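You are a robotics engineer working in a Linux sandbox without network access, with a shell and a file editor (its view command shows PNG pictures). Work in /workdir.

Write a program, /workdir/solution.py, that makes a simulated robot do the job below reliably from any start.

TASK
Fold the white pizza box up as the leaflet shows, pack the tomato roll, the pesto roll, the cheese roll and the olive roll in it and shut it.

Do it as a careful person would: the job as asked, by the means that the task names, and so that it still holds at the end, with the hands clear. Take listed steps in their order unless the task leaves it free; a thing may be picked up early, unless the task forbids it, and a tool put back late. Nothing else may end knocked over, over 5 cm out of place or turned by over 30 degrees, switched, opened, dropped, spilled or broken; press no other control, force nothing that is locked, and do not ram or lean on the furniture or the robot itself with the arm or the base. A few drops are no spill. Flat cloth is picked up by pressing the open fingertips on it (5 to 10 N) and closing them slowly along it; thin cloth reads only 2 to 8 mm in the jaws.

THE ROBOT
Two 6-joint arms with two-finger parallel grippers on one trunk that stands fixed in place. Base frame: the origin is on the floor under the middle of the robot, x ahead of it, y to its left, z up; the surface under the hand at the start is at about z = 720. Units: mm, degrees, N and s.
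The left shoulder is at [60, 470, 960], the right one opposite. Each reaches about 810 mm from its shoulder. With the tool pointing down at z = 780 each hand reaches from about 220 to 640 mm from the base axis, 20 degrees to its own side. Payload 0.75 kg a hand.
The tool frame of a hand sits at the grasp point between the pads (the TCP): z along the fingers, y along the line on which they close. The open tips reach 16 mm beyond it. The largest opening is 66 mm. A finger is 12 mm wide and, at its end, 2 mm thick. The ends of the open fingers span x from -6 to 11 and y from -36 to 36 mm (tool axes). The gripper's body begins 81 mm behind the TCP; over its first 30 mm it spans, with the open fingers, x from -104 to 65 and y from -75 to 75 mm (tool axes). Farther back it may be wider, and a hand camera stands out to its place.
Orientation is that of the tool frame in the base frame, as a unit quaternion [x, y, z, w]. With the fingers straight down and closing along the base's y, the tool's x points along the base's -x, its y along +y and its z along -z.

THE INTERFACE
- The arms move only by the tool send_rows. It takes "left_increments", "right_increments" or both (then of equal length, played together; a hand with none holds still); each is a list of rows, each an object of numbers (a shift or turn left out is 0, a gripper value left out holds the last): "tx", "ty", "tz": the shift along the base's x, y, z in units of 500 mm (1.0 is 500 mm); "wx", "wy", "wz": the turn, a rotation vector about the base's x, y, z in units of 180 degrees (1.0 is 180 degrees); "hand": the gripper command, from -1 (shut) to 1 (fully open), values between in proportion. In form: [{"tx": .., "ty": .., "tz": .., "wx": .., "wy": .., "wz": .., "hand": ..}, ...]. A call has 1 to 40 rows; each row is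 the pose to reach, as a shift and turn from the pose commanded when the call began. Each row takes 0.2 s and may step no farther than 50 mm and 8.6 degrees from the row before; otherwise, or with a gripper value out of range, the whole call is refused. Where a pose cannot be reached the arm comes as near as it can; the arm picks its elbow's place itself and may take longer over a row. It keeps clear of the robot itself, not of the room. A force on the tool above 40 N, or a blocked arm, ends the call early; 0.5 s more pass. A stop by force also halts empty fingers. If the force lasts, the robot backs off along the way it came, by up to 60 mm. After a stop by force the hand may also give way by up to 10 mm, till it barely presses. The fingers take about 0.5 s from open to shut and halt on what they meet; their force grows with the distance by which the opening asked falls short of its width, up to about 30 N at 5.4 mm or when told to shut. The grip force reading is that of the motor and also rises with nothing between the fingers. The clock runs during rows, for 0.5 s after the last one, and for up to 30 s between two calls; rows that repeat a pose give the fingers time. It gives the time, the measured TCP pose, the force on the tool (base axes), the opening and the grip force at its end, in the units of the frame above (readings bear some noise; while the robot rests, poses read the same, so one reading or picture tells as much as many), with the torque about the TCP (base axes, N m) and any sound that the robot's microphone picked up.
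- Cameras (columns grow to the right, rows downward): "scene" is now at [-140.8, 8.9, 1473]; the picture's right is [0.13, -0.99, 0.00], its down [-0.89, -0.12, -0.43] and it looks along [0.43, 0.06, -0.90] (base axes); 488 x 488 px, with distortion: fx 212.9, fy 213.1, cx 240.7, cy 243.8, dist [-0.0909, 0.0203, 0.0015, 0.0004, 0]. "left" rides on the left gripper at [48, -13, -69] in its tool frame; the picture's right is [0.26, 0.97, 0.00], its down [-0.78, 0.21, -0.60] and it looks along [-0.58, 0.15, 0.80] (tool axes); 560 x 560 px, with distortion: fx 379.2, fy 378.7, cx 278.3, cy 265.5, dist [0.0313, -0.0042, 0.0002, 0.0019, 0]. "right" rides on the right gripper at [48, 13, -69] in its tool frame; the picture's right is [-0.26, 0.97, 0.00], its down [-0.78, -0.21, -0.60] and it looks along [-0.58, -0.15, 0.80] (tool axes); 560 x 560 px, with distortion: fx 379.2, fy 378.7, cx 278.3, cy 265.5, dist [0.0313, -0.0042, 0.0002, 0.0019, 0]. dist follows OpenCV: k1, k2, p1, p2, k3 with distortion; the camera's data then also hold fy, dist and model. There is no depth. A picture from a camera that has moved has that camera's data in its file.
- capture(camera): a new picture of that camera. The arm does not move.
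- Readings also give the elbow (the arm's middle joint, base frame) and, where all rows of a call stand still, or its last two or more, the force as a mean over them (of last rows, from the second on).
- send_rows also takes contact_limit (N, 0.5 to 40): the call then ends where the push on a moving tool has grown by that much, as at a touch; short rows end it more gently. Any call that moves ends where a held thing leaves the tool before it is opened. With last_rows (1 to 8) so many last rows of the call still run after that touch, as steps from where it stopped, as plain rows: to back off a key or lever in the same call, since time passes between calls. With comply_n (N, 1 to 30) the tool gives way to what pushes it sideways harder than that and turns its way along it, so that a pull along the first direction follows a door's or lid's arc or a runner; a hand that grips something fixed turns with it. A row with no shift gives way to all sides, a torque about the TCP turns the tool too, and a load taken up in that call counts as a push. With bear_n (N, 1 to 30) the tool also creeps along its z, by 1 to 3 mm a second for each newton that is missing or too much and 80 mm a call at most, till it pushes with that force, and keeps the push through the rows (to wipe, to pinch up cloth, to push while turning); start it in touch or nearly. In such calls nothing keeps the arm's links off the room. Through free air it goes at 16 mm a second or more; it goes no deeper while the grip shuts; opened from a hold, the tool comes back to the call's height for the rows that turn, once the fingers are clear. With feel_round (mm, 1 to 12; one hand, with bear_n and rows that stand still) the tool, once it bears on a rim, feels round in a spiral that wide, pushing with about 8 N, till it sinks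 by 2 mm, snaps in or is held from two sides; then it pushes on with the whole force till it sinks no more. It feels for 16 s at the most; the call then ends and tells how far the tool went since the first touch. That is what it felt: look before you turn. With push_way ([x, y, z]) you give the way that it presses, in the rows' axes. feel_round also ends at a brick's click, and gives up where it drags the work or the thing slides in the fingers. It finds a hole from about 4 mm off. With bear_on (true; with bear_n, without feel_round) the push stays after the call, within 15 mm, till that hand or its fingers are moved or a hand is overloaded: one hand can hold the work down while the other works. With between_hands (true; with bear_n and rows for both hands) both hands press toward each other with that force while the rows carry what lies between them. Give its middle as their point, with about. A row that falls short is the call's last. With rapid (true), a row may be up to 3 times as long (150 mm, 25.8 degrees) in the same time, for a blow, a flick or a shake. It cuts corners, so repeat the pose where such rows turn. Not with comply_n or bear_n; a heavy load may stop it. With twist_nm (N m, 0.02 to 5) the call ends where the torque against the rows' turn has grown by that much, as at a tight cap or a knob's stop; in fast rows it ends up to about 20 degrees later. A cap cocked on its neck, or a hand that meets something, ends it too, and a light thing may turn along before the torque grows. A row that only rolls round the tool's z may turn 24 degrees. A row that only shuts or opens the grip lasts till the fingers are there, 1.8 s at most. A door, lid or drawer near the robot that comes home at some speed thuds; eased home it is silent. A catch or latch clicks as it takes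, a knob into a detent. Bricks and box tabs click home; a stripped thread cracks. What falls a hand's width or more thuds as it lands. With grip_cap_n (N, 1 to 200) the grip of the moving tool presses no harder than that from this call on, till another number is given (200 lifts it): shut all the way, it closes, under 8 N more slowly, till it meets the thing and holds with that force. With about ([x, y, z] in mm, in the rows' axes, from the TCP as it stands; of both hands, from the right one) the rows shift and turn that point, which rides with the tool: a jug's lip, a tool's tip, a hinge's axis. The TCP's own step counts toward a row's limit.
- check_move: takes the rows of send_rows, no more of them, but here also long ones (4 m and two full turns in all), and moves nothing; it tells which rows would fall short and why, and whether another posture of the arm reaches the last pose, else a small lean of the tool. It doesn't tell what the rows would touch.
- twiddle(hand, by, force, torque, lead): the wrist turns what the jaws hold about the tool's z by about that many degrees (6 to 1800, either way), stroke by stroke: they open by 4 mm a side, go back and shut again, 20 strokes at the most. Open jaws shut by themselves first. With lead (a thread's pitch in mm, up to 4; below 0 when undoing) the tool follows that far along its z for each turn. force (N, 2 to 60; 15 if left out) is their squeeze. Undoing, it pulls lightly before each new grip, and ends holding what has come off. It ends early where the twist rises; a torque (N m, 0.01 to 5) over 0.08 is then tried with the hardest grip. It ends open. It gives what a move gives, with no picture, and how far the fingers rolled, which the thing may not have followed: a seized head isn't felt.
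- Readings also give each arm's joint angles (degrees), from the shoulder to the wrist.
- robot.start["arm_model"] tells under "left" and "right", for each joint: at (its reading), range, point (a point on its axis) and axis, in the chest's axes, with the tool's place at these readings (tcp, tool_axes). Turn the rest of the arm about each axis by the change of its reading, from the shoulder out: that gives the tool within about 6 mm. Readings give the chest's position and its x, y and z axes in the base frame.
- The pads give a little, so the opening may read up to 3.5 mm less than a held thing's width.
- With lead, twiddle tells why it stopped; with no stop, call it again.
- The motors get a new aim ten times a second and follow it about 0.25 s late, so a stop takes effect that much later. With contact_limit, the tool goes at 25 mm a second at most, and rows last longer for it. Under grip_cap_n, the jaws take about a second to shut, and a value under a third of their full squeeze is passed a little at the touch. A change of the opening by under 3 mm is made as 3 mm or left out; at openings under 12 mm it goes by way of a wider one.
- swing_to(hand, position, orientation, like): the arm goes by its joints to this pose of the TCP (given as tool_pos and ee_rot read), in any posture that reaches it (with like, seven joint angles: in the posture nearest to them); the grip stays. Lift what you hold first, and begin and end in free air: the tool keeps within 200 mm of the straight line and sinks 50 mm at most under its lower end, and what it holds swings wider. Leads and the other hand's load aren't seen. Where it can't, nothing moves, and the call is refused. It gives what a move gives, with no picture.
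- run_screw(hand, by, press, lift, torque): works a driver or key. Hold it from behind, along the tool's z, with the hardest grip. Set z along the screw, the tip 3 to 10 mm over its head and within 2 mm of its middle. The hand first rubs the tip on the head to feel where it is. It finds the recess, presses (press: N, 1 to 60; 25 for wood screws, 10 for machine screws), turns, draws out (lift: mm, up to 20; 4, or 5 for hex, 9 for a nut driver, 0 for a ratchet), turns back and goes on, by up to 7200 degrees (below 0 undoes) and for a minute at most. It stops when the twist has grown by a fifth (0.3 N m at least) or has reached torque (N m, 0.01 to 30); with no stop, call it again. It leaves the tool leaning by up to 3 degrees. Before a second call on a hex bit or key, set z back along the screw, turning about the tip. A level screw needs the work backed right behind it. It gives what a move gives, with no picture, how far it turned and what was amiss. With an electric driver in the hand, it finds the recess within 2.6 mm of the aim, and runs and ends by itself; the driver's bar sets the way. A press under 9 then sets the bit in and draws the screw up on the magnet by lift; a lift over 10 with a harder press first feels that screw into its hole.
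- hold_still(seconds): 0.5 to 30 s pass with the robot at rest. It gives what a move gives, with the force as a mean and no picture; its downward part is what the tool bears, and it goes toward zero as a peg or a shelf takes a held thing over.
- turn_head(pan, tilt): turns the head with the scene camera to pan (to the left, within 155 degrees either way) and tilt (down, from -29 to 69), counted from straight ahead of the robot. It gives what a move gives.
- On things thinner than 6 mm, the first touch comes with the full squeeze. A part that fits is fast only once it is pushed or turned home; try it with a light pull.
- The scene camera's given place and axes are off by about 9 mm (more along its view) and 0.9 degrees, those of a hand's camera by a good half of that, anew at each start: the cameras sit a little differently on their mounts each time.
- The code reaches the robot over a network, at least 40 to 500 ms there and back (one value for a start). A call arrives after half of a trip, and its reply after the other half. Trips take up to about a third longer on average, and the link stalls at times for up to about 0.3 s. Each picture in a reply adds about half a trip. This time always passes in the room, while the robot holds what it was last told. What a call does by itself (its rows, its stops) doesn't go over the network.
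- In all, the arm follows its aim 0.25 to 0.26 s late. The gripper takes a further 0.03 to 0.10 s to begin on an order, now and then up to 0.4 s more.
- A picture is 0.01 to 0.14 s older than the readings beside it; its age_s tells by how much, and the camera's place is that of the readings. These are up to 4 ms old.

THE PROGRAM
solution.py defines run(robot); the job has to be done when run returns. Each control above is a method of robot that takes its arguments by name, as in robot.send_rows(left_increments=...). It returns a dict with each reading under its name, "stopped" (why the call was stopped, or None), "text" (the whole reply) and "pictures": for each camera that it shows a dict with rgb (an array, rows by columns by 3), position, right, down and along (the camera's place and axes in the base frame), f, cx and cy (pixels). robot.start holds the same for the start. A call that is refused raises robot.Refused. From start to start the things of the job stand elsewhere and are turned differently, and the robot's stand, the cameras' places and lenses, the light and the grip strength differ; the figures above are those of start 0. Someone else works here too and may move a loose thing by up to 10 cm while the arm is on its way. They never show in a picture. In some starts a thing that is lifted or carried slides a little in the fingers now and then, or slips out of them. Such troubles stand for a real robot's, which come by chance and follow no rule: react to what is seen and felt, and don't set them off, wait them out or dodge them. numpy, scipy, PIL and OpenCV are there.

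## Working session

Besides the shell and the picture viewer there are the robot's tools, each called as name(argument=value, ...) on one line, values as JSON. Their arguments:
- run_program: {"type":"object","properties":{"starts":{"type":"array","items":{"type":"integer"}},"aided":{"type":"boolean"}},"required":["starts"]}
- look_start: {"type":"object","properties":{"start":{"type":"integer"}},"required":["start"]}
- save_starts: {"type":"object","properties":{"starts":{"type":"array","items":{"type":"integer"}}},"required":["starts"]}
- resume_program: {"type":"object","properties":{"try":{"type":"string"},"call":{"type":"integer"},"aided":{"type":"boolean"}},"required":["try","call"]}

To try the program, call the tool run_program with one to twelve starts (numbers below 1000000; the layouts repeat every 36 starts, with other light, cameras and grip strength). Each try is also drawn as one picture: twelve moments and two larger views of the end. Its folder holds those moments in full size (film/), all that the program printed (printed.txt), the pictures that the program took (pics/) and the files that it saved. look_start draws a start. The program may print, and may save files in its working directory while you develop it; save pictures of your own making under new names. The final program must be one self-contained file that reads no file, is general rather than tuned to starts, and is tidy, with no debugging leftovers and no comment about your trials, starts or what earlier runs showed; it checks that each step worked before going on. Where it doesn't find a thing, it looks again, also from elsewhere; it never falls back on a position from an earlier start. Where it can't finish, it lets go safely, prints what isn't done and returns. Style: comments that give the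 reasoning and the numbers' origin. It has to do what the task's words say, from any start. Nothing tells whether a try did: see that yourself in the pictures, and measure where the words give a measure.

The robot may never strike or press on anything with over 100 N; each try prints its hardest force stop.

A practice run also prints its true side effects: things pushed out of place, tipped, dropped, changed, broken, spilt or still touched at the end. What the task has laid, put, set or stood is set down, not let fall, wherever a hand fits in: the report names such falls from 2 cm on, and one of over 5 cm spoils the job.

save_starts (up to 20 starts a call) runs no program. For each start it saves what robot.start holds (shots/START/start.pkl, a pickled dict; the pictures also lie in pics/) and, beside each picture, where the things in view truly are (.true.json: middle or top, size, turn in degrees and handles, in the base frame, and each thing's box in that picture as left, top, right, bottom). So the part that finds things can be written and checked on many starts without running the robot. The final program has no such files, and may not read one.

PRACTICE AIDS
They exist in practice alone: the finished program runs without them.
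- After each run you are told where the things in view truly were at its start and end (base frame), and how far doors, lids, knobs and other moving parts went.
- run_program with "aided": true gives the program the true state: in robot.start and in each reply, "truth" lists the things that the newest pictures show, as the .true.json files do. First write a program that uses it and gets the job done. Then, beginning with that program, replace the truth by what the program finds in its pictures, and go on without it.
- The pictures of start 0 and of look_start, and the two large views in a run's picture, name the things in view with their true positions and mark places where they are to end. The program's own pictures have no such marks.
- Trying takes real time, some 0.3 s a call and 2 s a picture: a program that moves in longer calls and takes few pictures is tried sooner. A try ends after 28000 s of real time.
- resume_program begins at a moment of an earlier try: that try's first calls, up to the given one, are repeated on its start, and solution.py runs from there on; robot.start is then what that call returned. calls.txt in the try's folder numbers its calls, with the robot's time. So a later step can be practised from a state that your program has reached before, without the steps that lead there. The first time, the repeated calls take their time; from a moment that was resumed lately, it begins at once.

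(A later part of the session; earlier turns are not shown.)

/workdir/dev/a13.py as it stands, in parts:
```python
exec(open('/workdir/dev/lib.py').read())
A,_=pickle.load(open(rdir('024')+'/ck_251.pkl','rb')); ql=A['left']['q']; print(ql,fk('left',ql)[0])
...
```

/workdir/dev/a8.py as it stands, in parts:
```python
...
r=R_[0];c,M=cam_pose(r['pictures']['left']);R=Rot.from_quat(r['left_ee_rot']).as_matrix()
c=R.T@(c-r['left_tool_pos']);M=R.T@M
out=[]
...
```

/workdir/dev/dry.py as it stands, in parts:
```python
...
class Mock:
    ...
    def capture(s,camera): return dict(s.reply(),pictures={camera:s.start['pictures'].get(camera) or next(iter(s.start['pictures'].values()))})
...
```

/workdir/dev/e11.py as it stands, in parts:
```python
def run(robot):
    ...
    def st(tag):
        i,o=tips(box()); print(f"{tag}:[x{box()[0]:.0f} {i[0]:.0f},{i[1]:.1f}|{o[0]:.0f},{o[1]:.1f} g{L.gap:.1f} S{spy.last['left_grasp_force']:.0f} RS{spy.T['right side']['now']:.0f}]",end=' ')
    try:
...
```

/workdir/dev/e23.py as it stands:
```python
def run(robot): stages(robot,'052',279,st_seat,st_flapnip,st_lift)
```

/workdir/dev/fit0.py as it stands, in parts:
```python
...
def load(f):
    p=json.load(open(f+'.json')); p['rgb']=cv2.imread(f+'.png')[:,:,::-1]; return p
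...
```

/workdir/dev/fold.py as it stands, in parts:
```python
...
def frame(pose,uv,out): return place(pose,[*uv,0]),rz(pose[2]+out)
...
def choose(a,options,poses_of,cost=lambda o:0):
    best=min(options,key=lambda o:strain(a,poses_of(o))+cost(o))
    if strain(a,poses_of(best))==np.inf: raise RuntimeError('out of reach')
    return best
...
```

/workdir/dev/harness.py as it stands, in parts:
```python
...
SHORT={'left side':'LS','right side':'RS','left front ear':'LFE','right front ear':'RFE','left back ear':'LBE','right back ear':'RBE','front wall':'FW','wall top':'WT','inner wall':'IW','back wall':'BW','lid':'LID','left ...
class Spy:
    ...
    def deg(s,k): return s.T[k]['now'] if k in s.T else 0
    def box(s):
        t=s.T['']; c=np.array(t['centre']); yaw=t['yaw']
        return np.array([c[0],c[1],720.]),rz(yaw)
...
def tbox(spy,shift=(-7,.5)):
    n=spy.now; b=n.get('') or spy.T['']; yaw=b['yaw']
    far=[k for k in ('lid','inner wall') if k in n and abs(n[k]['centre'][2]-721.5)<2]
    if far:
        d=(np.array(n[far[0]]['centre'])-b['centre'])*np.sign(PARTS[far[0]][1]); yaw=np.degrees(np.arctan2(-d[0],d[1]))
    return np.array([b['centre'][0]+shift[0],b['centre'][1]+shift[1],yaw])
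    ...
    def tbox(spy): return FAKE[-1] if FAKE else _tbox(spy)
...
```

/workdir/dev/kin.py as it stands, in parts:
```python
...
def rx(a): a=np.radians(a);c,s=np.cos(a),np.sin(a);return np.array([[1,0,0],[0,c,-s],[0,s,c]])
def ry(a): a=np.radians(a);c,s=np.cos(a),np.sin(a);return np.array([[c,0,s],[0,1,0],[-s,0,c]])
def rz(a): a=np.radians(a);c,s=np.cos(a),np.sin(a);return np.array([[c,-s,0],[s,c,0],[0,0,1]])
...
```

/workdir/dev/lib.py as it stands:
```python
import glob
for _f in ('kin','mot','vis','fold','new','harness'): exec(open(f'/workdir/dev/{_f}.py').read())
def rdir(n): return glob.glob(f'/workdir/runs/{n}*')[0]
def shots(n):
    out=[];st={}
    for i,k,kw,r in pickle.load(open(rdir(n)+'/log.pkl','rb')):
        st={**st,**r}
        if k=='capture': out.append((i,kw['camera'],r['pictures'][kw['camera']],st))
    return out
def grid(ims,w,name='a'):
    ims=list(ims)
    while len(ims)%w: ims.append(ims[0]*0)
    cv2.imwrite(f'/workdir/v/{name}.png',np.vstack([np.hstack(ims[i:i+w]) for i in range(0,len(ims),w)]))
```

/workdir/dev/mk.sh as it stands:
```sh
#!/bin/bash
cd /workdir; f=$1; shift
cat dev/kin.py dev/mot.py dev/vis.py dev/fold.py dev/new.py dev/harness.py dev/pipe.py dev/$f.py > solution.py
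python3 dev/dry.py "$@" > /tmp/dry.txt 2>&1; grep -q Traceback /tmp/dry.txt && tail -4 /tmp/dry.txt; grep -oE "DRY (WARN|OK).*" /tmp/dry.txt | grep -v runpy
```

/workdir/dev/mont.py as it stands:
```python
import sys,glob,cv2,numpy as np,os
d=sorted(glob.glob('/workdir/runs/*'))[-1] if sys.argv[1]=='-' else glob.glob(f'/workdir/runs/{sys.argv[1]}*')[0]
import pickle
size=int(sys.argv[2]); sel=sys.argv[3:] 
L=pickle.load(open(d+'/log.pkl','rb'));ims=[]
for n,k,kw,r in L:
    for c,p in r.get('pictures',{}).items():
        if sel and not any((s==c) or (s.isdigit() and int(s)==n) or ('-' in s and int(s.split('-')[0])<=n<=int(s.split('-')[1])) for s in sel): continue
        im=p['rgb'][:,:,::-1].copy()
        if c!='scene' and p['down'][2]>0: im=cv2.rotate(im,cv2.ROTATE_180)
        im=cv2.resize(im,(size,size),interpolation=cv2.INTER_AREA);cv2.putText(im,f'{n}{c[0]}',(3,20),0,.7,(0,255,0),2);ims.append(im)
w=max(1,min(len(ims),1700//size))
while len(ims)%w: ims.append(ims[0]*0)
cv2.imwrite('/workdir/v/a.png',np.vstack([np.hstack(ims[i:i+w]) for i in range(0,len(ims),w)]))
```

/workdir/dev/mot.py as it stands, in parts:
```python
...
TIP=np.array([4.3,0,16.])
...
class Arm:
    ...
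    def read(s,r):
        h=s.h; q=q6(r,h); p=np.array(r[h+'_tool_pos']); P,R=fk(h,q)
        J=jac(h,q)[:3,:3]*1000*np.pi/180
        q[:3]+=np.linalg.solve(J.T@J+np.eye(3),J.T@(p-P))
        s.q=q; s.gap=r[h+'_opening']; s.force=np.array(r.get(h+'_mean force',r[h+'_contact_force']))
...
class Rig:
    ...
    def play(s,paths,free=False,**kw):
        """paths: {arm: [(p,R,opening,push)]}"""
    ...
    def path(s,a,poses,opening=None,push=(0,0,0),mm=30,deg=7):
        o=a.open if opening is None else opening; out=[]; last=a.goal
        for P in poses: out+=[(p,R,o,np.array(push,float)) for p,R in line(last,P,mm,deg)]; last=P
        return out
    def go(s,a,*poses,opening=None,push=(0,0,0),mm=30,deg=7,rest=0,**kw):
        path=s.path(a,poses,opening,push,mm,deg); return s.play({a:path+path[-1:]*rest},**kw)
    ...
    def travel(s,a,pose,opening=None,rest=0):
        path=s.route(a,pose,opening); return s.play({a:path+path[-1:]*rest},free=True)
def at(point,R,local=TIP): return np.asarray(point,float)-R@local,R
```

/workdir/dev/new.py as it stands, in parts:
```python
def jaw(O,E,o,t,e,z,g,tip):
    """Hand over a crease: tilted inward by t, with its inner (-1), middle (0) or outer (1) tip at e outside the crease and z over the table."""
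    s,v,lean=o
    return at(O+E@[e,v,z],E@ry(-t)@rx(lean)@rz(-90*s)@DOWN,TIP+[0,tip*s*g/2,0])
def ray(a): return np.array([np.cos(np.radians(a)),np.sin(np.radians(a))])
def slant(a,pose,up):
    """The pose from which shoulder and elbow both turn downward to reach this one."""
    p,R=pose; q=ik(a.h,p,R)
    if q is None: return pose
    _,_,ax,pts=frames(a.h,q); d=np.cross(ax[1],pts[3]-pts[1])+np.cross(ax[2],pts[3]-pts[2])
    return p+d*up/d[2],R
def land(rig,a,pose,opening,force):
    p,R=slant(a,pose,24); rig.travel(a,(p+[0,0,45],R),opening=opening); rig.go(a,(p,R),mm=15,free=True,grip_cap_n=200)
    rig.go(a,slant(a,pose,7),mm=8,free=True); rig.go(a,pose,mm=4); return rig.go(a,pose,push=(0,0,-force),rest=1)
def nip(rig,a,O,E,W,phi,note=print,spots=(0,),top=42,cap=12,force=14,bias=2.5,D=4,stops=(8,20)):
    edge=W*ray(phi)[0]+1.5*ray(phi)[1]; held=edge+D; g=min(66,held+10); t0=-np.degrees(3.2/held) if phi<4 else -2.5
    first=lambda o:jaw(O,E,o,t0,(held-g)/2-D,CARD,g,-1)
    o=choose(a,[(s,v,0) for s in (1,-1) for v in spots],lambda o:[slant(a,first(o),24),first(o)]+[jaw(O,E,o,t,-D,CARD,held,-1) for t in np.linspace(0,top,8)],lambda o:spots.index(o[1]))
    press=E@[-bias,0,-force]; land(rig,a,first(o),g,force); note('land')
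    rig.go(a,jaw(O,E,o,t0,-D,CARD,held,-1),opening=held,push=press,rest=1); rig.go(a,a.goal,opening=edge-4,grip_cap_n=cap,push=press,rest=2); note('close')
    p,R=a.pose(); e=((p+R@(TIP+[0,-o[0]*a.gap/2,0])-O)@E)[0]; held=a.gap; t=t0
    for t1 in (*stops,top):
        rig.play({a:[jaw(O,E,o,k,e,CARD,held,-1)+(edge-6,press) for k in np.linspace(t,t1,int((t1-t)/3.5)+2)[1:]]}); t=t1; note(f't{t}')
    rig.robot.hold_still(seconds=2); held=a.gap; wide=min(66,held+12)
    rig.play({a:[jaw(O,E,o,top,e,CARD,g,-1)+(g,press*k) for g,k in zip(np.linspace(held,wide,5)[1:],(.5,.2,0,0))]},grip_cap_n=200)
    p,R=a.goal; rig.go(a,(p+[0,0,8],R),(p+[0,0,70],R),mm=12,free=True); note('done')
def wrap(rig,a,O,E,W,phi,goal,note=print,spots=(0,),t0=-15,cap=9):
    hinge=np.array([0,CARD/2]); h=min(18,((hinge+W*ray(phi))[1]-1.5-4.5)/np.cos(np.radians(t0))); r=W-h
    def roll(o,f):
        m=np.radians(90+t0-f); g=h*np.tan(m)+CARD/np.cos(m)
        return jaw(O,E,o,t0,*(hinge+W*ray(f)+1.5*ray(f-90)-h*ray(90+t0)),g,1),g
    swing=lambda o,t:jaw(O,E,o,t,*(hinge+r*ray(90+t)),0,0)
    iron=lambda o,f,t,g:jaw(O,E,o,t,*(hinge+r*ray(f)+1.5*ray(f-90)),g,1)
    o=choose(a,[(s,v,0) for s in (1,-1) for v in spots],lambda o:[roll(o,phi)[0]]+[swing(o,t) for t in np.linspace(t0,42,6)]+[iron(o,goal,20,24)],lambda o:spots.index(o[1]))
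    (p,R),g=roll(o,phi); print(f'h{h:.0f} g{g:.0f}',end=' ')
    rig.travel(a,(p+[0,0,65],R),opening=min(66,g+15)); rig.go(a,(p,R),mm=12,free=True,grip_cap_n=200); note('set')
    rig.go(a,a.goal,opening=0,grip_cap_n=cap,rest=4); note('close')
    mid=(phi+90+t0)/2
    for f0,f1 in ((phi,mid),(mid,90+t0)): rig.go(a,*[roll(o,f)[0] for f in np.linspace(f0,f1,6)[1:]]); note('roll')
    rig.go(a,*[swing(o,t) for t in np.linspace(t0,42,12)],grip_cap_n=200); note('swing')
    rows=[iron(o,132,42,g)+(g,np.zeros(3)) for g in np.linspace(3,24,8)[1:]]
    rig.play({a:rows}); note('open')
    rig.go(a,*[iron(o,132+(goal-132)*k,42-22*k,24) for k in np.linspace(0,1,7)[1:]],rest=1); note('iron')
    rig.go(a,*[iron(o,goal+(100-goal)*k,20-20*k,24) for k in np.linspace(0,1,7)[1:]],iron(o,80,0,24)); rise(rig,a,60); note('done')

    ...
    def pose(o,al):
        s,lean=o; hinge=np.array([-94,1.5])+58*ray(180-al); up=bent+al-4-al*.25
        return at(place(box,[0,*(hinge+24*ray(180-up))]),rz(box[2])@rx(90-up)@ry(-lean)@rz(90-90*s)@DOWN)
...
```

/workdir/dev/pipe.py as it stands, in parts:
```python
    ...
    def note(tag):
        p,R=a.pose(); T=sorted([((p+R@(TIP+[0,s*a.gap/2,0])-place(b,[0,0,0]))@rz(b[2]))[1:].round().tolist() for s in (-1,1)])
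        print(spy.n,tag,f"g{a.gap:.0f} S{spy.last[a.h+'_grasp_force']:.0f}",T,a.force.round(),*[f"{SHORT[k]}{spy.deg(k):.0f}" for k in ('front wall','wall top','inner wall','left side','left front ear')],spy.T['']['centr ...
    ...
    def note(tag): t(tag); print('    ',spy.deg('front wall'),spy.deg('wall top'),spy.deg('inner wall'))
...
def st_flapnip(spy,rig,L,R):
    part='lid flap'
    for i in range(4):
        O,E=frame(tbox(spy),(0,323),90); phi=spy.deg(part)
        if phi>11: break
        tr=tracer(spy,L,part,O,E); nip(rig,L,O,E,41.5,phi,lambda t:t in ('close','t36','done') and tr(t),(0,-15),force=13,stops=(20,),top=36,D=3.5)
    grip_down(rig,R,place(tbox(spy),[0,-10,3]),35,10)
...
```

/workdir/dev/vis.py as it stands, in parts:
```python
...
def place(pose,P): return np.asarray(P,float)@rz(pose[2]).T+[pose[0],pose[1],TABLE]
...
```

resume_program(try="052_start35", call=279, aided=true)

```text
start 35: the program ran to its end; ended at 785 s after 75 calls; force stops 0; side effects: pizza box is still touched; picture: runs/053_start35/film.png
truly, at the start (base frame, mm): white pizza box middle [417.0, 109.0, 721.0], turned 4.0 degrees; tomato roll middle [300.0, -289.0, 742.0], turned 177.0 degrees; white pizza box inside top [417.0, 111.0, 723.0], turned 4.0 degrees; pesto roll middle [390.0, -294.0, 742.0], turned -103.0 degrees; cheese roll middle [306.0, -193.0, 742.0], turned -23.0 degrees; olive roll middle [396.0, -198.0, 742.0], turned 57.0 degrees; white pizza box left side middle [293.0, 100.0, 721.0], turned to 0.0 degrees (shut 90.0, open 0.0); white pizza box left front ear middle [302.0, -19.0, 721.0], turned to -0.0 degrees (shut 90.0, open 0.0); white pizza box front wall middle [426.0, -10.0, 721.0], turned to -0.0 degrees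 (shut 90.0, open 0.0); white pizza box wall top middle [428.0, -39.0, 721.0], turned to -0.0 degrees (shut 90.0, open 0.0); white pizza box inner wall middle [430.0, -67.0, 721.0], turned to -0.0 degrees (shut 90.0, open 0.0); white pizza box left back ear middle [284.0, 219.0, 721.0], turned to 0.0 degrees (shut 90.0, open 0.0); white pizza box back wall middle [409.0, 229.0, 721.0], turned to -0.0 degrees (shut 90.0, open 0.0); serving board middle [348.0, -243.0, 726.0], turned 177.0 degrees; white pizza box right side middle [542.0, 119.0, 721.0], turned to 0.0 degrees (shut 90.0, open 0.0); white pizza box right front ear middle [550.0, -1.0, 721.0], turned to -0.0 degrees (shut 90.0, open 0.0)
truly, at the end (base frame, mm): white pizza box middle [426.0, 78.0, 721.0], turned 0.0 degrees; tomato roll middle [300.0, -289.0, 742.0], turned 177.0 degrees; white pizza box inside top [426.0, 80.0, 723.0], turned 0.0 degrees; pesto roll middle [390.0, -294.0, 742.0], turned -103.0 degrees; cheese roll middle [306.0, -193.0, 742.0], turned -23.0 degrees; olive roll middle [396.0, -198.0, 742.0], turned 57.0 degrees; white pizza box inner wall middle [426.0, -9.0, 748.0], turned to 92.0 degrees (shut 90.0, open 0.0); white pizza box wall top middle [426.0, -13.0, 773.0], turned to 87.2 degrees (shut 90.0, open 0.0); white pizza box left side middle [326.0, 78.0, 747.0], turned to 89.0 degrees (shut 90.0, open 0.0); white pizza box right side middle [525.0, 79.0, 747.0], turned to 89.0 degrees (shut 90.0, open 0.0); white pizza box right front ear middle [496.0, -12.0, 747.0], turned to 89.6 degrees (shut 90.0, open 0.0); white pizza box left back ear middle [354.0, 170.0, 747.0], turned to 88.1 degrees (shut 90.0, open 0.0); white pizza box right back ear middle [496.0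, 170.0, 747.0], turned to 89.0 degrees (shut 90.0, open 0.0); white pizza box back wall middle [425.0, 198.0, 721.0], turned to 0.0 degrees (shut 90.0, open 0.0); white pizza box lid middle [425.0, 313.0, 721.0], turned to -0.0 degrees (shut 90.0, open 0.0); white pizza box lid flap middle [425.0, 423.0, 722.0], turned to 0.0 degrees (shut 90.0, open 0.0)
truly, parts that move: white pizza box left side turns from 90 (shut) to 0 (open) degrees: 0 at the start, 0 to 89.7 on the way, 89 at the end; white pizza box left front ear turns from 90 (shut) to 0 (open) degrees: -0 at the start, -0 to -0 on the way, -0 at the end; white pizza box front wall turns from 90 (shut) to 0 (open) degrees: -0 at the start, -0 to 90.5 on the way, 89.4 at the end; white pizza box wall top turns from 90 (shut) to 0 (open) degrees: -0 at the start, -0 to 87.2 on the way, 87.2 at the end; white pizza box inner wall turns from 90 (shut) to 0 (open) degrees: -0 at the start, -0 to 109.3 on the way, 92 at the end; white pizza box left back ear turns from 90 (shut) to 0 (open) degrees: 0 at the start, 0 to 88.1 on the way, 88.1 at the end; white pizza box back wall turns from 90 (shut) to 0 (open) degrees: -0 at the start, -0 to 0.2 on the way, 0 at the end; white pizza box right side turns from 90 (shut) to 0 (open) degrees: 0 at the start, 0 to 89.9 on the way, 89 at the end
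   284 ['heard: click, click']
284 touch g60 S0 [[-89.0, 54.0], [-88.0, 54.0]] [ -9. -13.  12.] FW90 WT81 IW98 LS89 LFE0 75.0
285 press10 g59 S0 [[-89.0, 53.0], [-88.0, 53.0]] [15. 18. 20.] FW90 WT86 IW94 LS89 LFE0 75.0
286 press18 g59 S0 [[-89.0, 53.0], [-88.0, 53.0]] [-1. -3. 22.] FW89 WT87 IW92 LS89 LFE0 75.0
287 free g60 S0 [[-88.0, 105.0], [-88.0, 106.0]] [-1. -2. -9.] FW89 WT87 IW92 LS89 LFE0 75.0
== st_seat box [426.0, 75.0, 722.0] y0 t0 LBE88 LS89 RS89 WT87 IW92 FW89 RFE90
checkpoint 289
296 close 0° g40.3 S7 [47.9, -0.3, 0.9] F[ 8. -7. 23.] [426.0, 78.0] 
298 t36 0° g31.9 S0 [33.7, -0.3, 22.7] F[10. 13. 24.] [426.0, 77.0] 
301 done 0° g43.7 S0 [44.1, 1.5, 98.5] F[ 2.  4. -9.] [426.0, 77.0] 
308 close 0° g40.3 S5 [45.9, -0.8, 1.2] F[  6. -12.  19.] [426.0, 78.0] 
310 t36 0° g32.3 S0 [32.5, -0.8, 23.0] F[11. 14. 22.] [426.0, 78.0] 
313 done 0° g44.1 S0 [45.0, 0.7, 99.9] F[ 3.  2. -9.] [426.0, 78.0] 
320 close 0° g39.5 S5 [46.8, -1.8, 0.8] F[ 8. -8. 19.] [426.0, 79.0] 
322 t36 0° g32.3 S0 [34.2, -1.8, 22.8] F[10. 15. 24.] [426.0, 79.0] 
325 done 0° g44.1 S0 [44.0, 0.5, 99.3] F[ 2.  2. -8.] [427.0, 79.0] 
332 close 0° g39.9 S6 [46.7, -1.5, 1.0] F[ 8. -9. 20.] [427.0, 80.0] 
334 t36 0° g32.7 S0 [34.3, -1.8, 23.2] F[10. 13. 22.] [427.0, 80.0] 
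337 done 0° g45.2 S0 [44.3, -0.4, 100.4] F[-1. -1. -8.] [427.0, 80.0] 
== st_flapnip box [426.0, 79.0, 721.0] y0 t0 IW92 FW89 WT87 LS89 RS89 RFE90 LBE88
checkpoint 342
345 under g0 [1. 6. 0.] [426, 79, 721] y0 t0 IW92 FW89 WT87 LS89 RS89 RFE90 LBE88
346 b10 g0 [-1. -1.  1.] [426, 79, 721] y0 t0 IW92 FW89 WT87 LS89 RS89 RFE90 LBE88
347 b38 g0 [ 0.  0. -0.] [426, 79, 721] y0 t0 IW92 FW89 WT87 LS89 RS89 RFE90 LBE88
348 b68 g0 [0. 0. 1.] [426, 79, 721] y0 t0 IW92 FW89 WT87 LS89 RS89 RFE90 LBE88
349 b92 g0 [-1.  1.  0.] [426, 79, 721] y0 t0 IW92 FW89 WT87 LS89 RS89 RFE90 LBE88
351 done g0 [0. 0. 2.] [426, 79, 721] y0 t0 IW92 FW89 WT87 LS89 RS89 RFE90 LBE88
== st_lift box [426.0, 78.0, 721.0] y0 t0 IW92 WT87 LS89 RS89 RFE90 LBE88 RBE89
checkpoint 354
```

```bash
cd /workdir; cat > dev/b1.py <<'E'
import sys; sys.path.insert(0,'/workdir/dev')
exec(open('/workdir/dev/lib.py').read())
run=sys.argv[1]; lo,hi=int(sys.argv[2]),int(sys.argv[3]); out=float(sys.argv[4]); uv=eval(sys.argv[5]); part=sys.argv[6]
A,_=pickle.load(open(sorted(glob.glob(rdir(run)+'/ck_*'))[0],'rb')); off=A['left']['off']
T={}
for n,k,kw,r in pickle.load(open(rdir(run)+'/log.pkl','rb')):
    t=r.get('truth'); t=t['things'] if isinstance(t,dict) else t or []
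    T.update({x['name'].replace('white pizza box','').strip():x for x in t})
    if not lo<=n<=hi or 'left_tool_pos' not in r: continue
    a=Arm('left',r); a.off=off; p,R=a.pose(); b=T['']; box=np.array([b['centre'][0]-7,b['centre'][1]+.5,b['yaw']]); O,E=frame(box,uv,out)
    tp=sorted([((p+R@(TIP+[0,s*a.gap/2,0])-O)@E).round(1).tolist() for s in (-1,1)])
    if tp[0][2]<12: print(n,'in',tp[0][::2],'out',tp[1][::2],'g',a.gap,'S',r['left_grasp_force'],'F',(a.force@E).round(),'box',b['centre'][:2],T.get(part,{}).get('now'))
E
python3 dev/b1.py 053 289 314 90 "(0,323)" "lid flap"; echo; python3 dev/b1.py 046 126 160 180 "(-99,0)" "left side"; echo;  python3 dev/b1.py 046 219 236 -90 "(0,-152)" "inner wall"
```

```text
292 in [-5.3, 8.4] out [49.6, 4.5] g 55.1 S 0.1 F [-1. -6.  6.] box [426.0, 75.0] 0.0
293 in [-5.1, 4.9] out [49.9, 1.0] g 55.1 S 0.5 F [ 0. -8. 16.] box [426.0, 75.0] 0.0
294 in [-4.8, 4.5] out [49.7, 0.7] g 54.7 S 0.0 F [  0. -11.  27.] box [426.0, 75.0] 0.0
295 in [3.4, 3.9] out [49.6, 0.8] g 46.4 S 2.8 F [  7. -13.  24.] box [426.0, 75.0] 0.0
296 in [4.7, 3.6] out [44.9, 0.9] g 40.3 S 7.0 F [ 8. -7. 23.] box [426.0, 78.0] 0.0
297 in [5.9, 4.4] out [37.5, 15.3] g 33.4 S 0.1 F [ 6. 11. 20.] box [426.0, 77.0] 0.0
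298 in [5.5, 4.6] out [31.7, 22.7] g 31.9 S 0.1 F [10. 13. 24.] box [426.0, 77.0] 0.0
299 in [5.4, 4.6] out [31.6, 22.8] g 31.9 S 0.0 F [10. 13. 24.] box [426.0, 77.0] 0.0
300 in [5.6, 5.9] out [40.6, 31.4] g 43.3 S 0.0 F [ -7. -14.  -7.] box [426.0, 77.0] 0.0
304 in [-6.6, 8.0] out [48.0, 4.3] g 54.7 S 0.1 F [ 0. -5.  6.] box [426.0, 77.0] 0.0
305 in [-6.4, 4.9] out [48.1, 1.1] g 54.7 S 0.4 F [-0. -5. 18.] box [426.0, 77.0] 0.0
306 in [-6.1, 4.9] out [48.1, 0.9] g 54.3 S 0.0 F [-1. -9. 21.] box [426.0, 77.0] 0.0
307 in [1.7, 4.2] out [48.0, 0.9] g 46.4 S 1.5 F [  4. -14.  19.] box [426.0, 77.0] 0.0
308 in [4.7, 4.0] out [44.9, 1.2] g 40.3 S 4.8 F [  6. -12.  19.] box [426.0, 78.0] 0.0
309 in [5.3, 4.5] out [37.3, 15.4] g 33.8 S 0.0 F [ 6. 11. 19.] box [426.0, 78.0] 0.0
310 in [4.9, 4.6] out [31.5, 23.0] g 32.3 S 0.0 F [11. 14. 22.] box [426.0, 78.0] 0.0
311 in [5.0, 4.7] out [31.5, 23.1] g 32.3 S 0.1 F [10. 13. 23.] box [426.0, 78.0] 0.0
312 in [5.0, 5.8] out [40.1, 31.1] g 43.3 S 0.0 F [ -6. -11.  -7.] box [426.0, 78.0] 0.0

129 in [-11.4, 9.3] out [53.5, 5.3] g 65.0 S 0.1 F [-4.  3.  7.] box [452.0, 230.0] 0.0
130 in [-9.0, 4.3] out [55.8, 0.5] g 65.0 S 0.0 F [-7.  6. 16.] box [452.0, 230.0] 0.0
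131 in [-8.6, 4.2] out [55.9, 0.4] g 64.6 S 0.1 F [-10.  10.  25.] box [452.0, 230.0] 0.0
132 in [-3.2, 3.4] out [54.8, 0.2] g 58.1 S 5.8 F [-1.  7. 25.] box [451.0, 229.0] 0.0
133 in [-1.9, 3.4] out [50.1, 0.3] g 52.1 S 11.1 F [-1.  6. 23.] box [451.0, 229.0] 0.0
134 in [0.1, 3.9] out [42.2, 18.3] g 44.5 S 0.1 F [15. -6. 18.] box [453.0, 229.0] 2.7
135 in [-0.2, 4.1] out [32.0, 31.4] g 42.2 S 0.0 F [17. -8. 21.] box [453.0, 229.0] 2.7
136 in [-0.4, 4.1] out [31.8, 31.5] g 42.2 S 0.0 F [16. -6. 21.] box [453.0, 229.0] 2.7
137 in [-0.7, 5.3] out [39.6, 41.2] g 54.0 S 0.0 F [-16.  10.  -8.] box [454.0, 230.0] 2.7
141 in [-10.6, 9.6] out [54.3, 5.8] g 65.0 S 0.1 F [-5.  4.  6.] box [454.0, 230.0] 2.7
142 in [-9.0, 4.2] out [55.8, 0.4] g 65.0 S 0.2 F [-6.  4. 13.] box [454.0, 230.0] 2.7
143 in [-8.5, 3.9] out [56.0, 0.2] g 64.6 S 0.0 F [-9.  7. 26.] box [454.0, 230.0] 2.7
144 in [-3.8, 3.5] out [53.5, 0.3] g 57.4 S 5.7 F [-4.  6. 27.] box [453.0, 229.0] 2.7
145 in [-3.9, 3.4] out [49.2, 0.3] g 53.2 S 11.0 F [ 0.  3. 23.] box [452.0, 229.0] 2.6
146 in [-2.9, 3.8] out [46.4, 20.7] g 52.1 S 10.4 F [18. -8. 23.] box [453.0, 229.0] 26.4
147 in [0.9, 5.1] out [36.5, 36.0] g 47.1 S 8.2 F [ 22. -10.  26.] box [457.0, 229.0] 46.7
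148 in [0.8, 5.1] out [36.4, 36.0] g 47.1 S 5.0 F [18. -8. 26.] box [457.0, 229.0] 46.7
149 in [1.7, 5.1] out [45.6, 44.3] g 58.9 S 0.1 F [-17.  11.  -7.] box [458.0, 229.0] 22.2
157 in [2.1, 10.7] out [57.7, 5.0] g 55.9 S 0.0 F [ 8. -7.  6.] box [457.0, 229.0] 22.2
158 in [-9.3, 11.2] out [46.3, 5.1] g 55.9 S 0.1 F [ 9. -8.  6.] box [457.0, 229.0] 22.2

222 in [-5.8, 8.9] out [57.1, 5.0] g 63.1 S 0.0 F [2. 2. 4.] box [417.0, 249.0] 0.0
223 in [-6.3, 4.2] out [56.3, 0.5] g 62.7 S 0.0 F [8. 6. 8.] box [417.0, 249.0] 0.0
224 in [-5.9, 3.6] out [56.3, 0.2] g 62.3 S 0.0 F [13. 13. 18.] box [417.0, 249.0] 0.0
225 in [-2.5, 3.4] out [52.9, 0.5] g 55.5 S 4.3 F [20. 16. 15.] box [417.0, 248.0] 0.1
226 in [-1.1, 3.3] out [48.6, 0.4] g 49.8 S 9.0 F [ 8.  5. 15.] box [417.0, 248.0] 0.1
227 in [-0.9, 3.9] out [45.6, 20.6] g 49.4 S 10.9 F [13. 12. 21.] box [417.0, 249.0] 17.6
228 in [0.4, 4.9] out [39.0, 32.6] g 47.5 S 6.5 F [ 8.  7. 16.] box [417.0, 249.0] 34.2
229 in [1.1, 4.8] out [39.2, 32.5] g 47.1 S 6.0 F [ 8.  7. 17.] box [417.0, 249.0] 33.8
230 in [1.0, 5.4] out [49.4, 40.4] g 59.7 S 0.0 F [-3. -3. -8.] box [417.0, 250.0] 13.9
```

```bash
cd /workdir; python3 - <<'E'
import re
s=open('dev/new.py').read()
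a=s.index('def nip('); b=s.index('def wrap(')
new='''def nip(rig,a,O,E,W,phi,note=print,spots=(0,),top=42,cap=10,force=13,bias=2.5,D=7,stops=(20,),dwell=2):
    edge=W*ray(phi)[0]+1.5*ray(phi)[1]; held=edge+D; g=min(66,held+7.5)
    first=lambda o:jaw(O,E,o,0,-D,CARD,g,-1)
    o=choose(a,[(s,v,0) for s in (1,-1) for v in spots],lambda o:[slant(a,first(o),24),first(o)]+[jaw(O,E,o,t,-D,CARD,held,-1) for t in np.linspace(0,top,8)],lambda o:spots.index(o[1]))
    def tip(which): p,R=a.pose(); return (p+R@(TIP+[0,which*o[0]*a.gap/2,0])-O)@E
    down=np.array([0,0,-force]); press=down+E@[-bias,0,0]
    land(rig,a,first(o),g,force); note('land'); e,_,zi=tip(-1)
    rig.go(a,jaw(O,E,o,-6,e+g-.3,0,g,1),push=down,deg=3,rest=1); zo=tip(1)[2]; note('rock')
    t=float(np.clip(-np.degrees((zi-zo)/g),-4.5,-1))+.6
    rig.go(a,jaw(O,E,o,t,e,CARD,g,-1),push=down,deg=3); rig.go(a,jaw(O,E,o,t,e,CARD,held,-1),opening=held-8,grip_cap_n=cap,push=press,rest=3); note(f'close{t:.1f}')
    e=tip(-1)[0]; held=a.gap
    for t1 in (*stops,top):
        rig.play({a:[jaw(O,E,o,k,e,CARD,held,-1)+(held-9,press) for k in np.linspace(t,t1,int((t1-t)/3.5)+2)[1:]]}); t=t1; note(f't{t}')
    rig.robot.hold_still(seconds=dwell); held=a.gap; wide=min(66,held+12)
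    rig.play({a:[jaw(O,E,o,top,e,CARD,g,-1)+(g,press*k) for g,k in zip(np.linspace(held,wide,5)[1:],(.5,.2,0,0))]},grip_cap_n=200)
    p,R=a.goal; rig.go(a,(p+[0,0,8],R),(p+[0,0,70],R),mm=12,free=True); note('done')
'''
open('dev/new.py','w').write(s[:a]+new+s[b:])
s=open('dev/pipe.py').read()
s=s.replace("nip(rig,L,O,E,41.5,phi,lambda t:t in ('close','t36','done') and tr(t),(0,-15),force=13,stops=(20,),top=36,D=3.5)","nip(rig,L,O,E,41.5,phi,tr,(0,-15),top=36)")
s=s.replace("    part='lid flap'\n    for i in range(4):","    part='lid flap'; spy.capture(camera='left')\n    for i in range(2):")
open('dev/pipe.py','w').write(s)
E
echo "def run(robot): stages(robot,'053',289,st_flapnip,st_lift)" > dev/e23.py; dev/mk.sh e23 053 289
```

```text
DRY OK 44 calls 67 s
```

resume_program(try="053_start35", call=289, aided=true)

```text
start 35: the program ran to its end; ended at 723 s after 31 calls; force stops 0; side effects: pizza box is still touched; picture: runs/054_start35/film.png
truly, at the start (base frame, mm): white pizza box middle [417.0, 109.0, 721.0], turned 4.0 degrees; tomato roll middle [300.0, -289.0, 742.0], turned 177.0 degrees; white pizza box inside top [417.0, 111.0, 723.0], turned 4.0 degrees; pesto roll middle [390.0, -294.0, 742.0], turned -103.0 degrees; cheese roll middle [306.0, -193.0, 742.0], turned -23.0 degrees; olive roll middle [396.0, -198.0, 742.0], turned 57.0 degrees; white pizza box left side middle [293.0, 100.0, 721.0], turned to 0.0 degrees (shut 90.0, open 0.0); white pizza box left front ear middle [302.0, -19.0, 721.0], turned to -0.0 degrees (shut 90.0, open 0.0); white pizza box front wall middle [426.0, -10.0, 721.0], turned to -0.0 degrees (shut 90.0, open 0.0); white pizza box wall top middle [428.0, -39.0, 721.0], turned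 to -0.0 degrees (shut 90.0, open 0.0); white pizza box inner wall middle [430.0, -67.0, 721.0], turned to -0.0 degrees (shut 90.0, open 0.0); white pizza box left back ear middle [284.0, 219.0, 721.0], turned to 0.0 degrees (shut 90.0, open 0.0); white pizza box back wall middle [409.0, 229.0, 721.0], turned to -0.0 degrees (shut 90.0, open 0.0); serving board middle [348.0, -243.0, 726.0], turned 177.0 degrees; white pizza box right side middle [542.0, 119.0, 721.0], turned to 0.0 degrees (shut 90.0, open 0.0); white pizza box right front ear middle [550.0, -1.0, 721.0], turned to -0.0 degrees (shut 90.0, open 0.0)
truly, at the end (base frame, mm): white pizza box middle [425.0, 72.0, 721.0], turned 0.0 degrees; tomato roll middle [300.0, -289.0, 742.0], turned 177.0 degrees; white pizza box inside top [425.0, 74.0, 723.0], turned 0.0 degrees; pesto roll middle [390.0, -294.0, 742.0], turned -103.0 degrees; cheese roll middle [306.0, -193.0, 742.0], turned -23.0 degrees; olive roll middle [396.0, -198.0, 742.0], turned 57.0 degrees; white pizza box inner wall middle [425.0, -15.0, 748.0], turned to 92.0 degrees (shut 90.0, open 0.0); white pizza box wall top middle [425.0, -19.0, 773.0], turned to 87.2 degrees (shut 90.0, open 0.0); white pizza box left side middle [326.0, 72.0, 747.0], turned to 89.0 degrees (shut 90.0, open 0.0); white pizza box right side middle [525.0, 72.0, 747.0], turned to 89.0 degrees (shut 90.0, open 0.0); white pizza box lid flap middle [426.0, 370.0, 865.0], turned to 19.5 degrees (shut 90.0, open 0.0); white pizza box right front ear middle [495.0, -19.0, 748.0], turned to 89.6 degrees (shut 90.0, open 0.0); white pizza box left back ear middle [355.0, 163.0, 747.0], turned to 89.6 degrees (shut 90.0, open 0.0); white pizza box back wall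 middle [425.0, 188.0, 736.0], turned to 34.4 degrees (shut 90.0, open 0.0); white pizza box right back ear middle [496.0, 163.0, 747.0], turned to 89.6 degrees (shut 90.0, open 0.0); white pizza box lid middle [426.0, 283.0, 800.0], turned to -0.9 degrees (shut 90.0, open 0.0)
truly, parts that move: white pizza box left side turns from 90 (shut) to 0 (open) degrees: 0 at the start, 0 to 89 on the way, 89 at the end; white pizza box left front ear turns from 90 (shut) to 0 (open) degrees: -0 at the start, -0 to -0 on the way, -0 at the end; white pizza box front wall turns from 90 (shut) to 0 (open) degrees: -0 at the start, -0 to 89.8 on the way, 89.4 at the end; white pizza box wall top turns from 90 (shut) to 0 (open) degrees: -0 at the start, -0 to 87.2 on the way, 87.2 at the end; white pizza box inner wall turns from 90 (shut) to 0 (open) degrees: -0 at the start, -0 to 99.6 on the way, 92 at the end; white pizza box left back ear turns from 90 (shut) to 0 (open) degrees: 0 at the start, 0 to 89.6 on the way, 89.6 at the end; white pizza box back wall turns from 90 (shut) to 0 (open) degrees: -0 at the start, -0 to 89.9 on the way, 34.4 at the end; white pizza box right side turns from 90 (shut) to 0 (open) degrees: 0 at the start, 0 to 89 on the way, 89 at the end
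295 land 0° g55.5 S0 [50.9, -0.5, 3.5] F[  0. -11.  25.] [426.0, 75.0] 
296 rock 0° g55.5 S0 [51.6, -0.8, 0.7] F[-2. -8. 24.] [426.0, 75.0] 
298 close-2.5 0° g46.4 S9 [42.1, -0.5, 1.7] F[ 4.  8. 22.] [426.0, 75.0] 
299 t20 24° g45.2 S9 [38.7, -0.5, 19.1] F[10. 14. 24.] [426.0, 75.0] 
300 t36 40° g42.6 S8 [32.5, -0.7, 29.1] F[15. 16. 27.] [426.0, 75.0] 
303 done 18° g54.7 S0 [39.6, 0.8, 105.0] F[  1.   3. -10.] [426.0, 73.0] 
== st_flapnip box [426.0, 73.0, 721.0] y0 t0 IW92 FW89 WT87 LF18 LS89 RS89 LBE88 RBE89
checkpoint 308
311 under g0 [-0.  2. -0.] [425, 73, 721] y0 t0 LF18 IW92 FW89 WT87 LS89 RS89 LBE88 RBE89
312 b10 g0 [-1.  1. -1.] [425, 73, 721] y0 t0 LF20 IW92 FW89 WT87 LS89 RS89 LBE88 RBE89 BW9 LID8
313 b38 g0 [-1.  2. -2.] [425, 73, 721] y0 t0 LF22 IW92 FW89 WT87 LS89 RS89 LBE88 BW31 RBE89 LID14
314 b68 g0 [-0.  1. -2.] [425, 72, 721] y0 t0 LF22 IW92 FW89 WT87 LS89 RS89 LID13 BW63 LBE88 RBE89
315 b92 g0 [ 1.  2. -1.] [425, 72, 721] y0 t0 LF20 IW92 FW89 WT87 LS89 LID11 BW89 RS89 LBE90 RBE90
317 done g0 [0. 0. 0.] [425, 72, 721] y0 t0 LF20 IW92 FW89 WT87 LS89 RS89 LBE90 BW54 RBE90 LID2
== st_lift box [425.0, 72.0, 721.0] y0 t0 IW92 WT87 LS89 RS89 LF20 RFE90 LBE90 BW34 RBE90 LID-1
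checkpoint 320
```

```bash
cd /workdir; python3 dev/mont.py 054 480 318-320; ls runs/054_start35 runs/054_start35/film | head -40
```

```text
runs/054_start35:
calls.txt
ck_308.pkl
ck_320.pkl
film
film.png
log.pkl
pics
printed.txt
solution.py

runs/054_start35/film:
00_639s.png
01_639s.png
02_675s.png
03_675s.png
04_675s.png
05_711s.png
06_711s.png
07_723s.png
08_723s.png
09_723s.png
10_723s.png
11_723s.png
```

View /workdir/v/a.png

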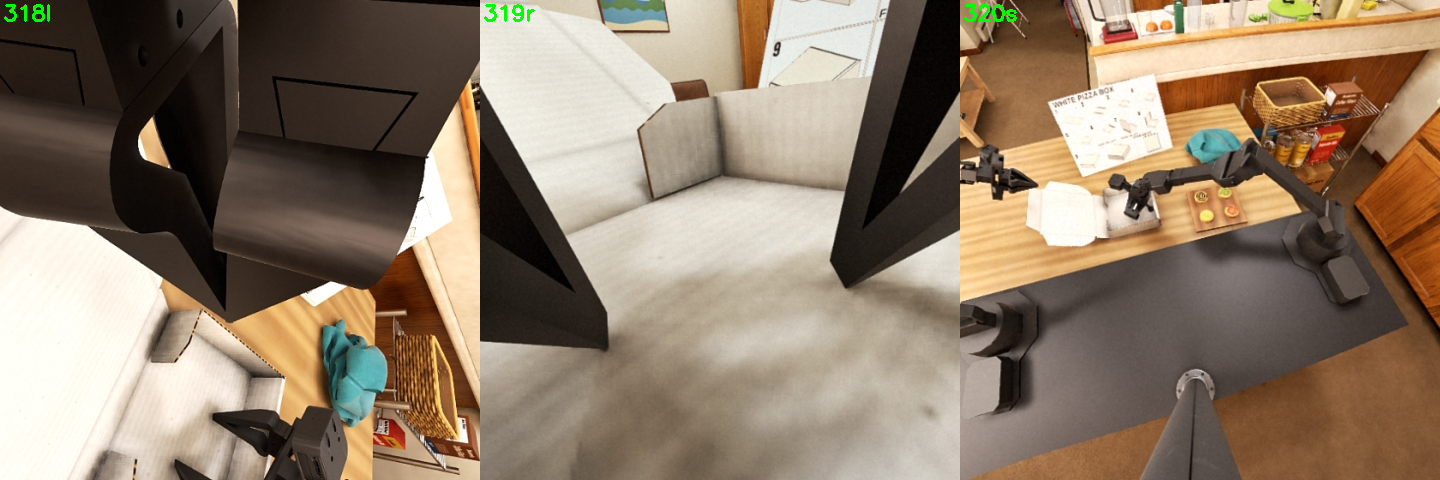

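View /workdir/runs/054_start35/film.png

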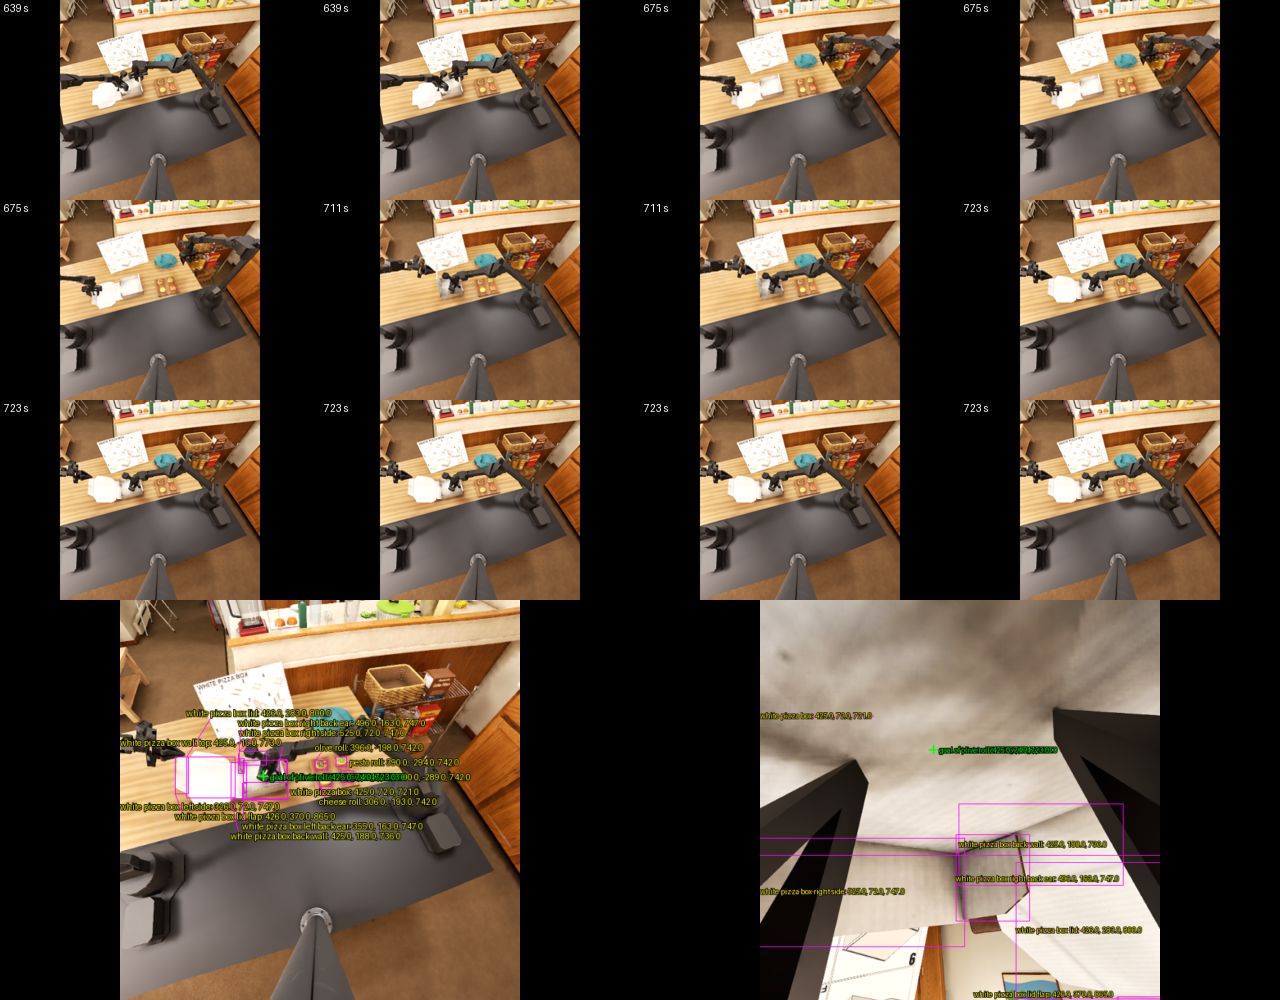

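```bash
cd /workdir; cat >> dev/new.py <<'E'
def lid_axes(box,bw,lid):
    """Middle of the lid's crease and axes with y along the lid and z out of its inner face."""
    return place(box,[0,*(np.array([94,1.5])+51*ray(bw))]),rz(box[2])@rx(bw+lid)
def bend(rig,a,O,E,r,y,t0,goal,aims,note=print,dwell=6,rest=None,gap=44,back=60):
    """Take a flap by its faces r from its crease and turn it about the crease."""
    def pose(o,t):
        s,aim=o; C=E@ry(-t); return at(O+C@[r,y,0],C@rz(aim)@np.array([[0,0,-1],[-s,0,0],[0,s,0.]]))
    away=lambda P,d=back:(P[0]-P[1][:,2]*d,P[1]); rest=min(88,.6*goal) if rest is None else rest
    o=choose(a,[(s,aim) for s in (1,-1) for aim in aims],lambda o:[away(pose(o,t0))]+[pose(o,t) for t in np.linspace(t0,goal,12)]+[away(pose(o,rest))],lambda o:3*aims.index(o[1])); print(o,end=' ')
    arc=lambda t0,t1:[pose(o,t) for t in np.linspace(t0,t1,int(abs(t1-t0)/6)+2)[1:]]
    P=pose(o,t0); rig.travel(a,away(P),opening=gap); rig.go(a,P,mm=15,free=True); note('at'); rig.go(a,P,opening=0,rest=2,grip_cap_n=200); note('grip')
    rig.go(a,*arc(t0,goal),rest=1); note('top'); rig.robot.hold_still(seconds=dwell); note('dwell')
    rig.go(a,*arc(goal,rest)); rig.go(a,a.goal,opening=24,rest=1); rig.go(a,away(a.goal),mm=15,free=True); note('done')
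E
cat >> dev/pipe.py <<'E'
def few(spy,a,*keys):
    def note(tag): print(spy.n,tag,f"g{a.gap:.0f}",(a.pose()[0]-a.goal[0]).round(),*[f"{k}{spy.deg(LONG[k]):.0f}{'' if LONG[k] in spy.now else '?'}" for k in keys],spy.T['']['centre'][:2])
    return note
LONG={v:k for k,v in SHORT.items()}
def st_wings(spy,rig,L,R):
    for su in (1,-1):
        O,M=lid_axes(tbox(spy),spy.deg('back wall'),spy.deg('lid'))
        bend(rig,L,O+M@[su*94.3,0,0],M@rz(90-90*su),30,su*134,0,140,[su*k for k in (75,65,85)],few(spy,L,'BW','LID','LF','LW','RW'),back=95)
        spy.capture(camera='left')
def st_flap(spy,rig,L,R):
    O,M=lid_axes(tbox(spy),spy.deg('back wall'),spy.deg('lid'))
    bend(rig,L,O+M@[0,178,0],M@rz(90),16,0,spy.deg('lid flap'),110,[0,15,-15,30,-30],few(spy,L,'BW','LID','LF','LW','RW'),back=50); spy.capture(camera='left'); spy.capture(camera='scene')
E
echo "def run(robot): stages(robot,'054',320,st_wings,st_flap)" > dev/e23.py; dev/mk.sh e23 054 320; grep -o "^(.*) " /tmp/dry.txt | cut -c1-12
```

```text
DRY OK 29 calls 55 s
(1, 75) 
(-1, -85) 
(-1, 0) 
```

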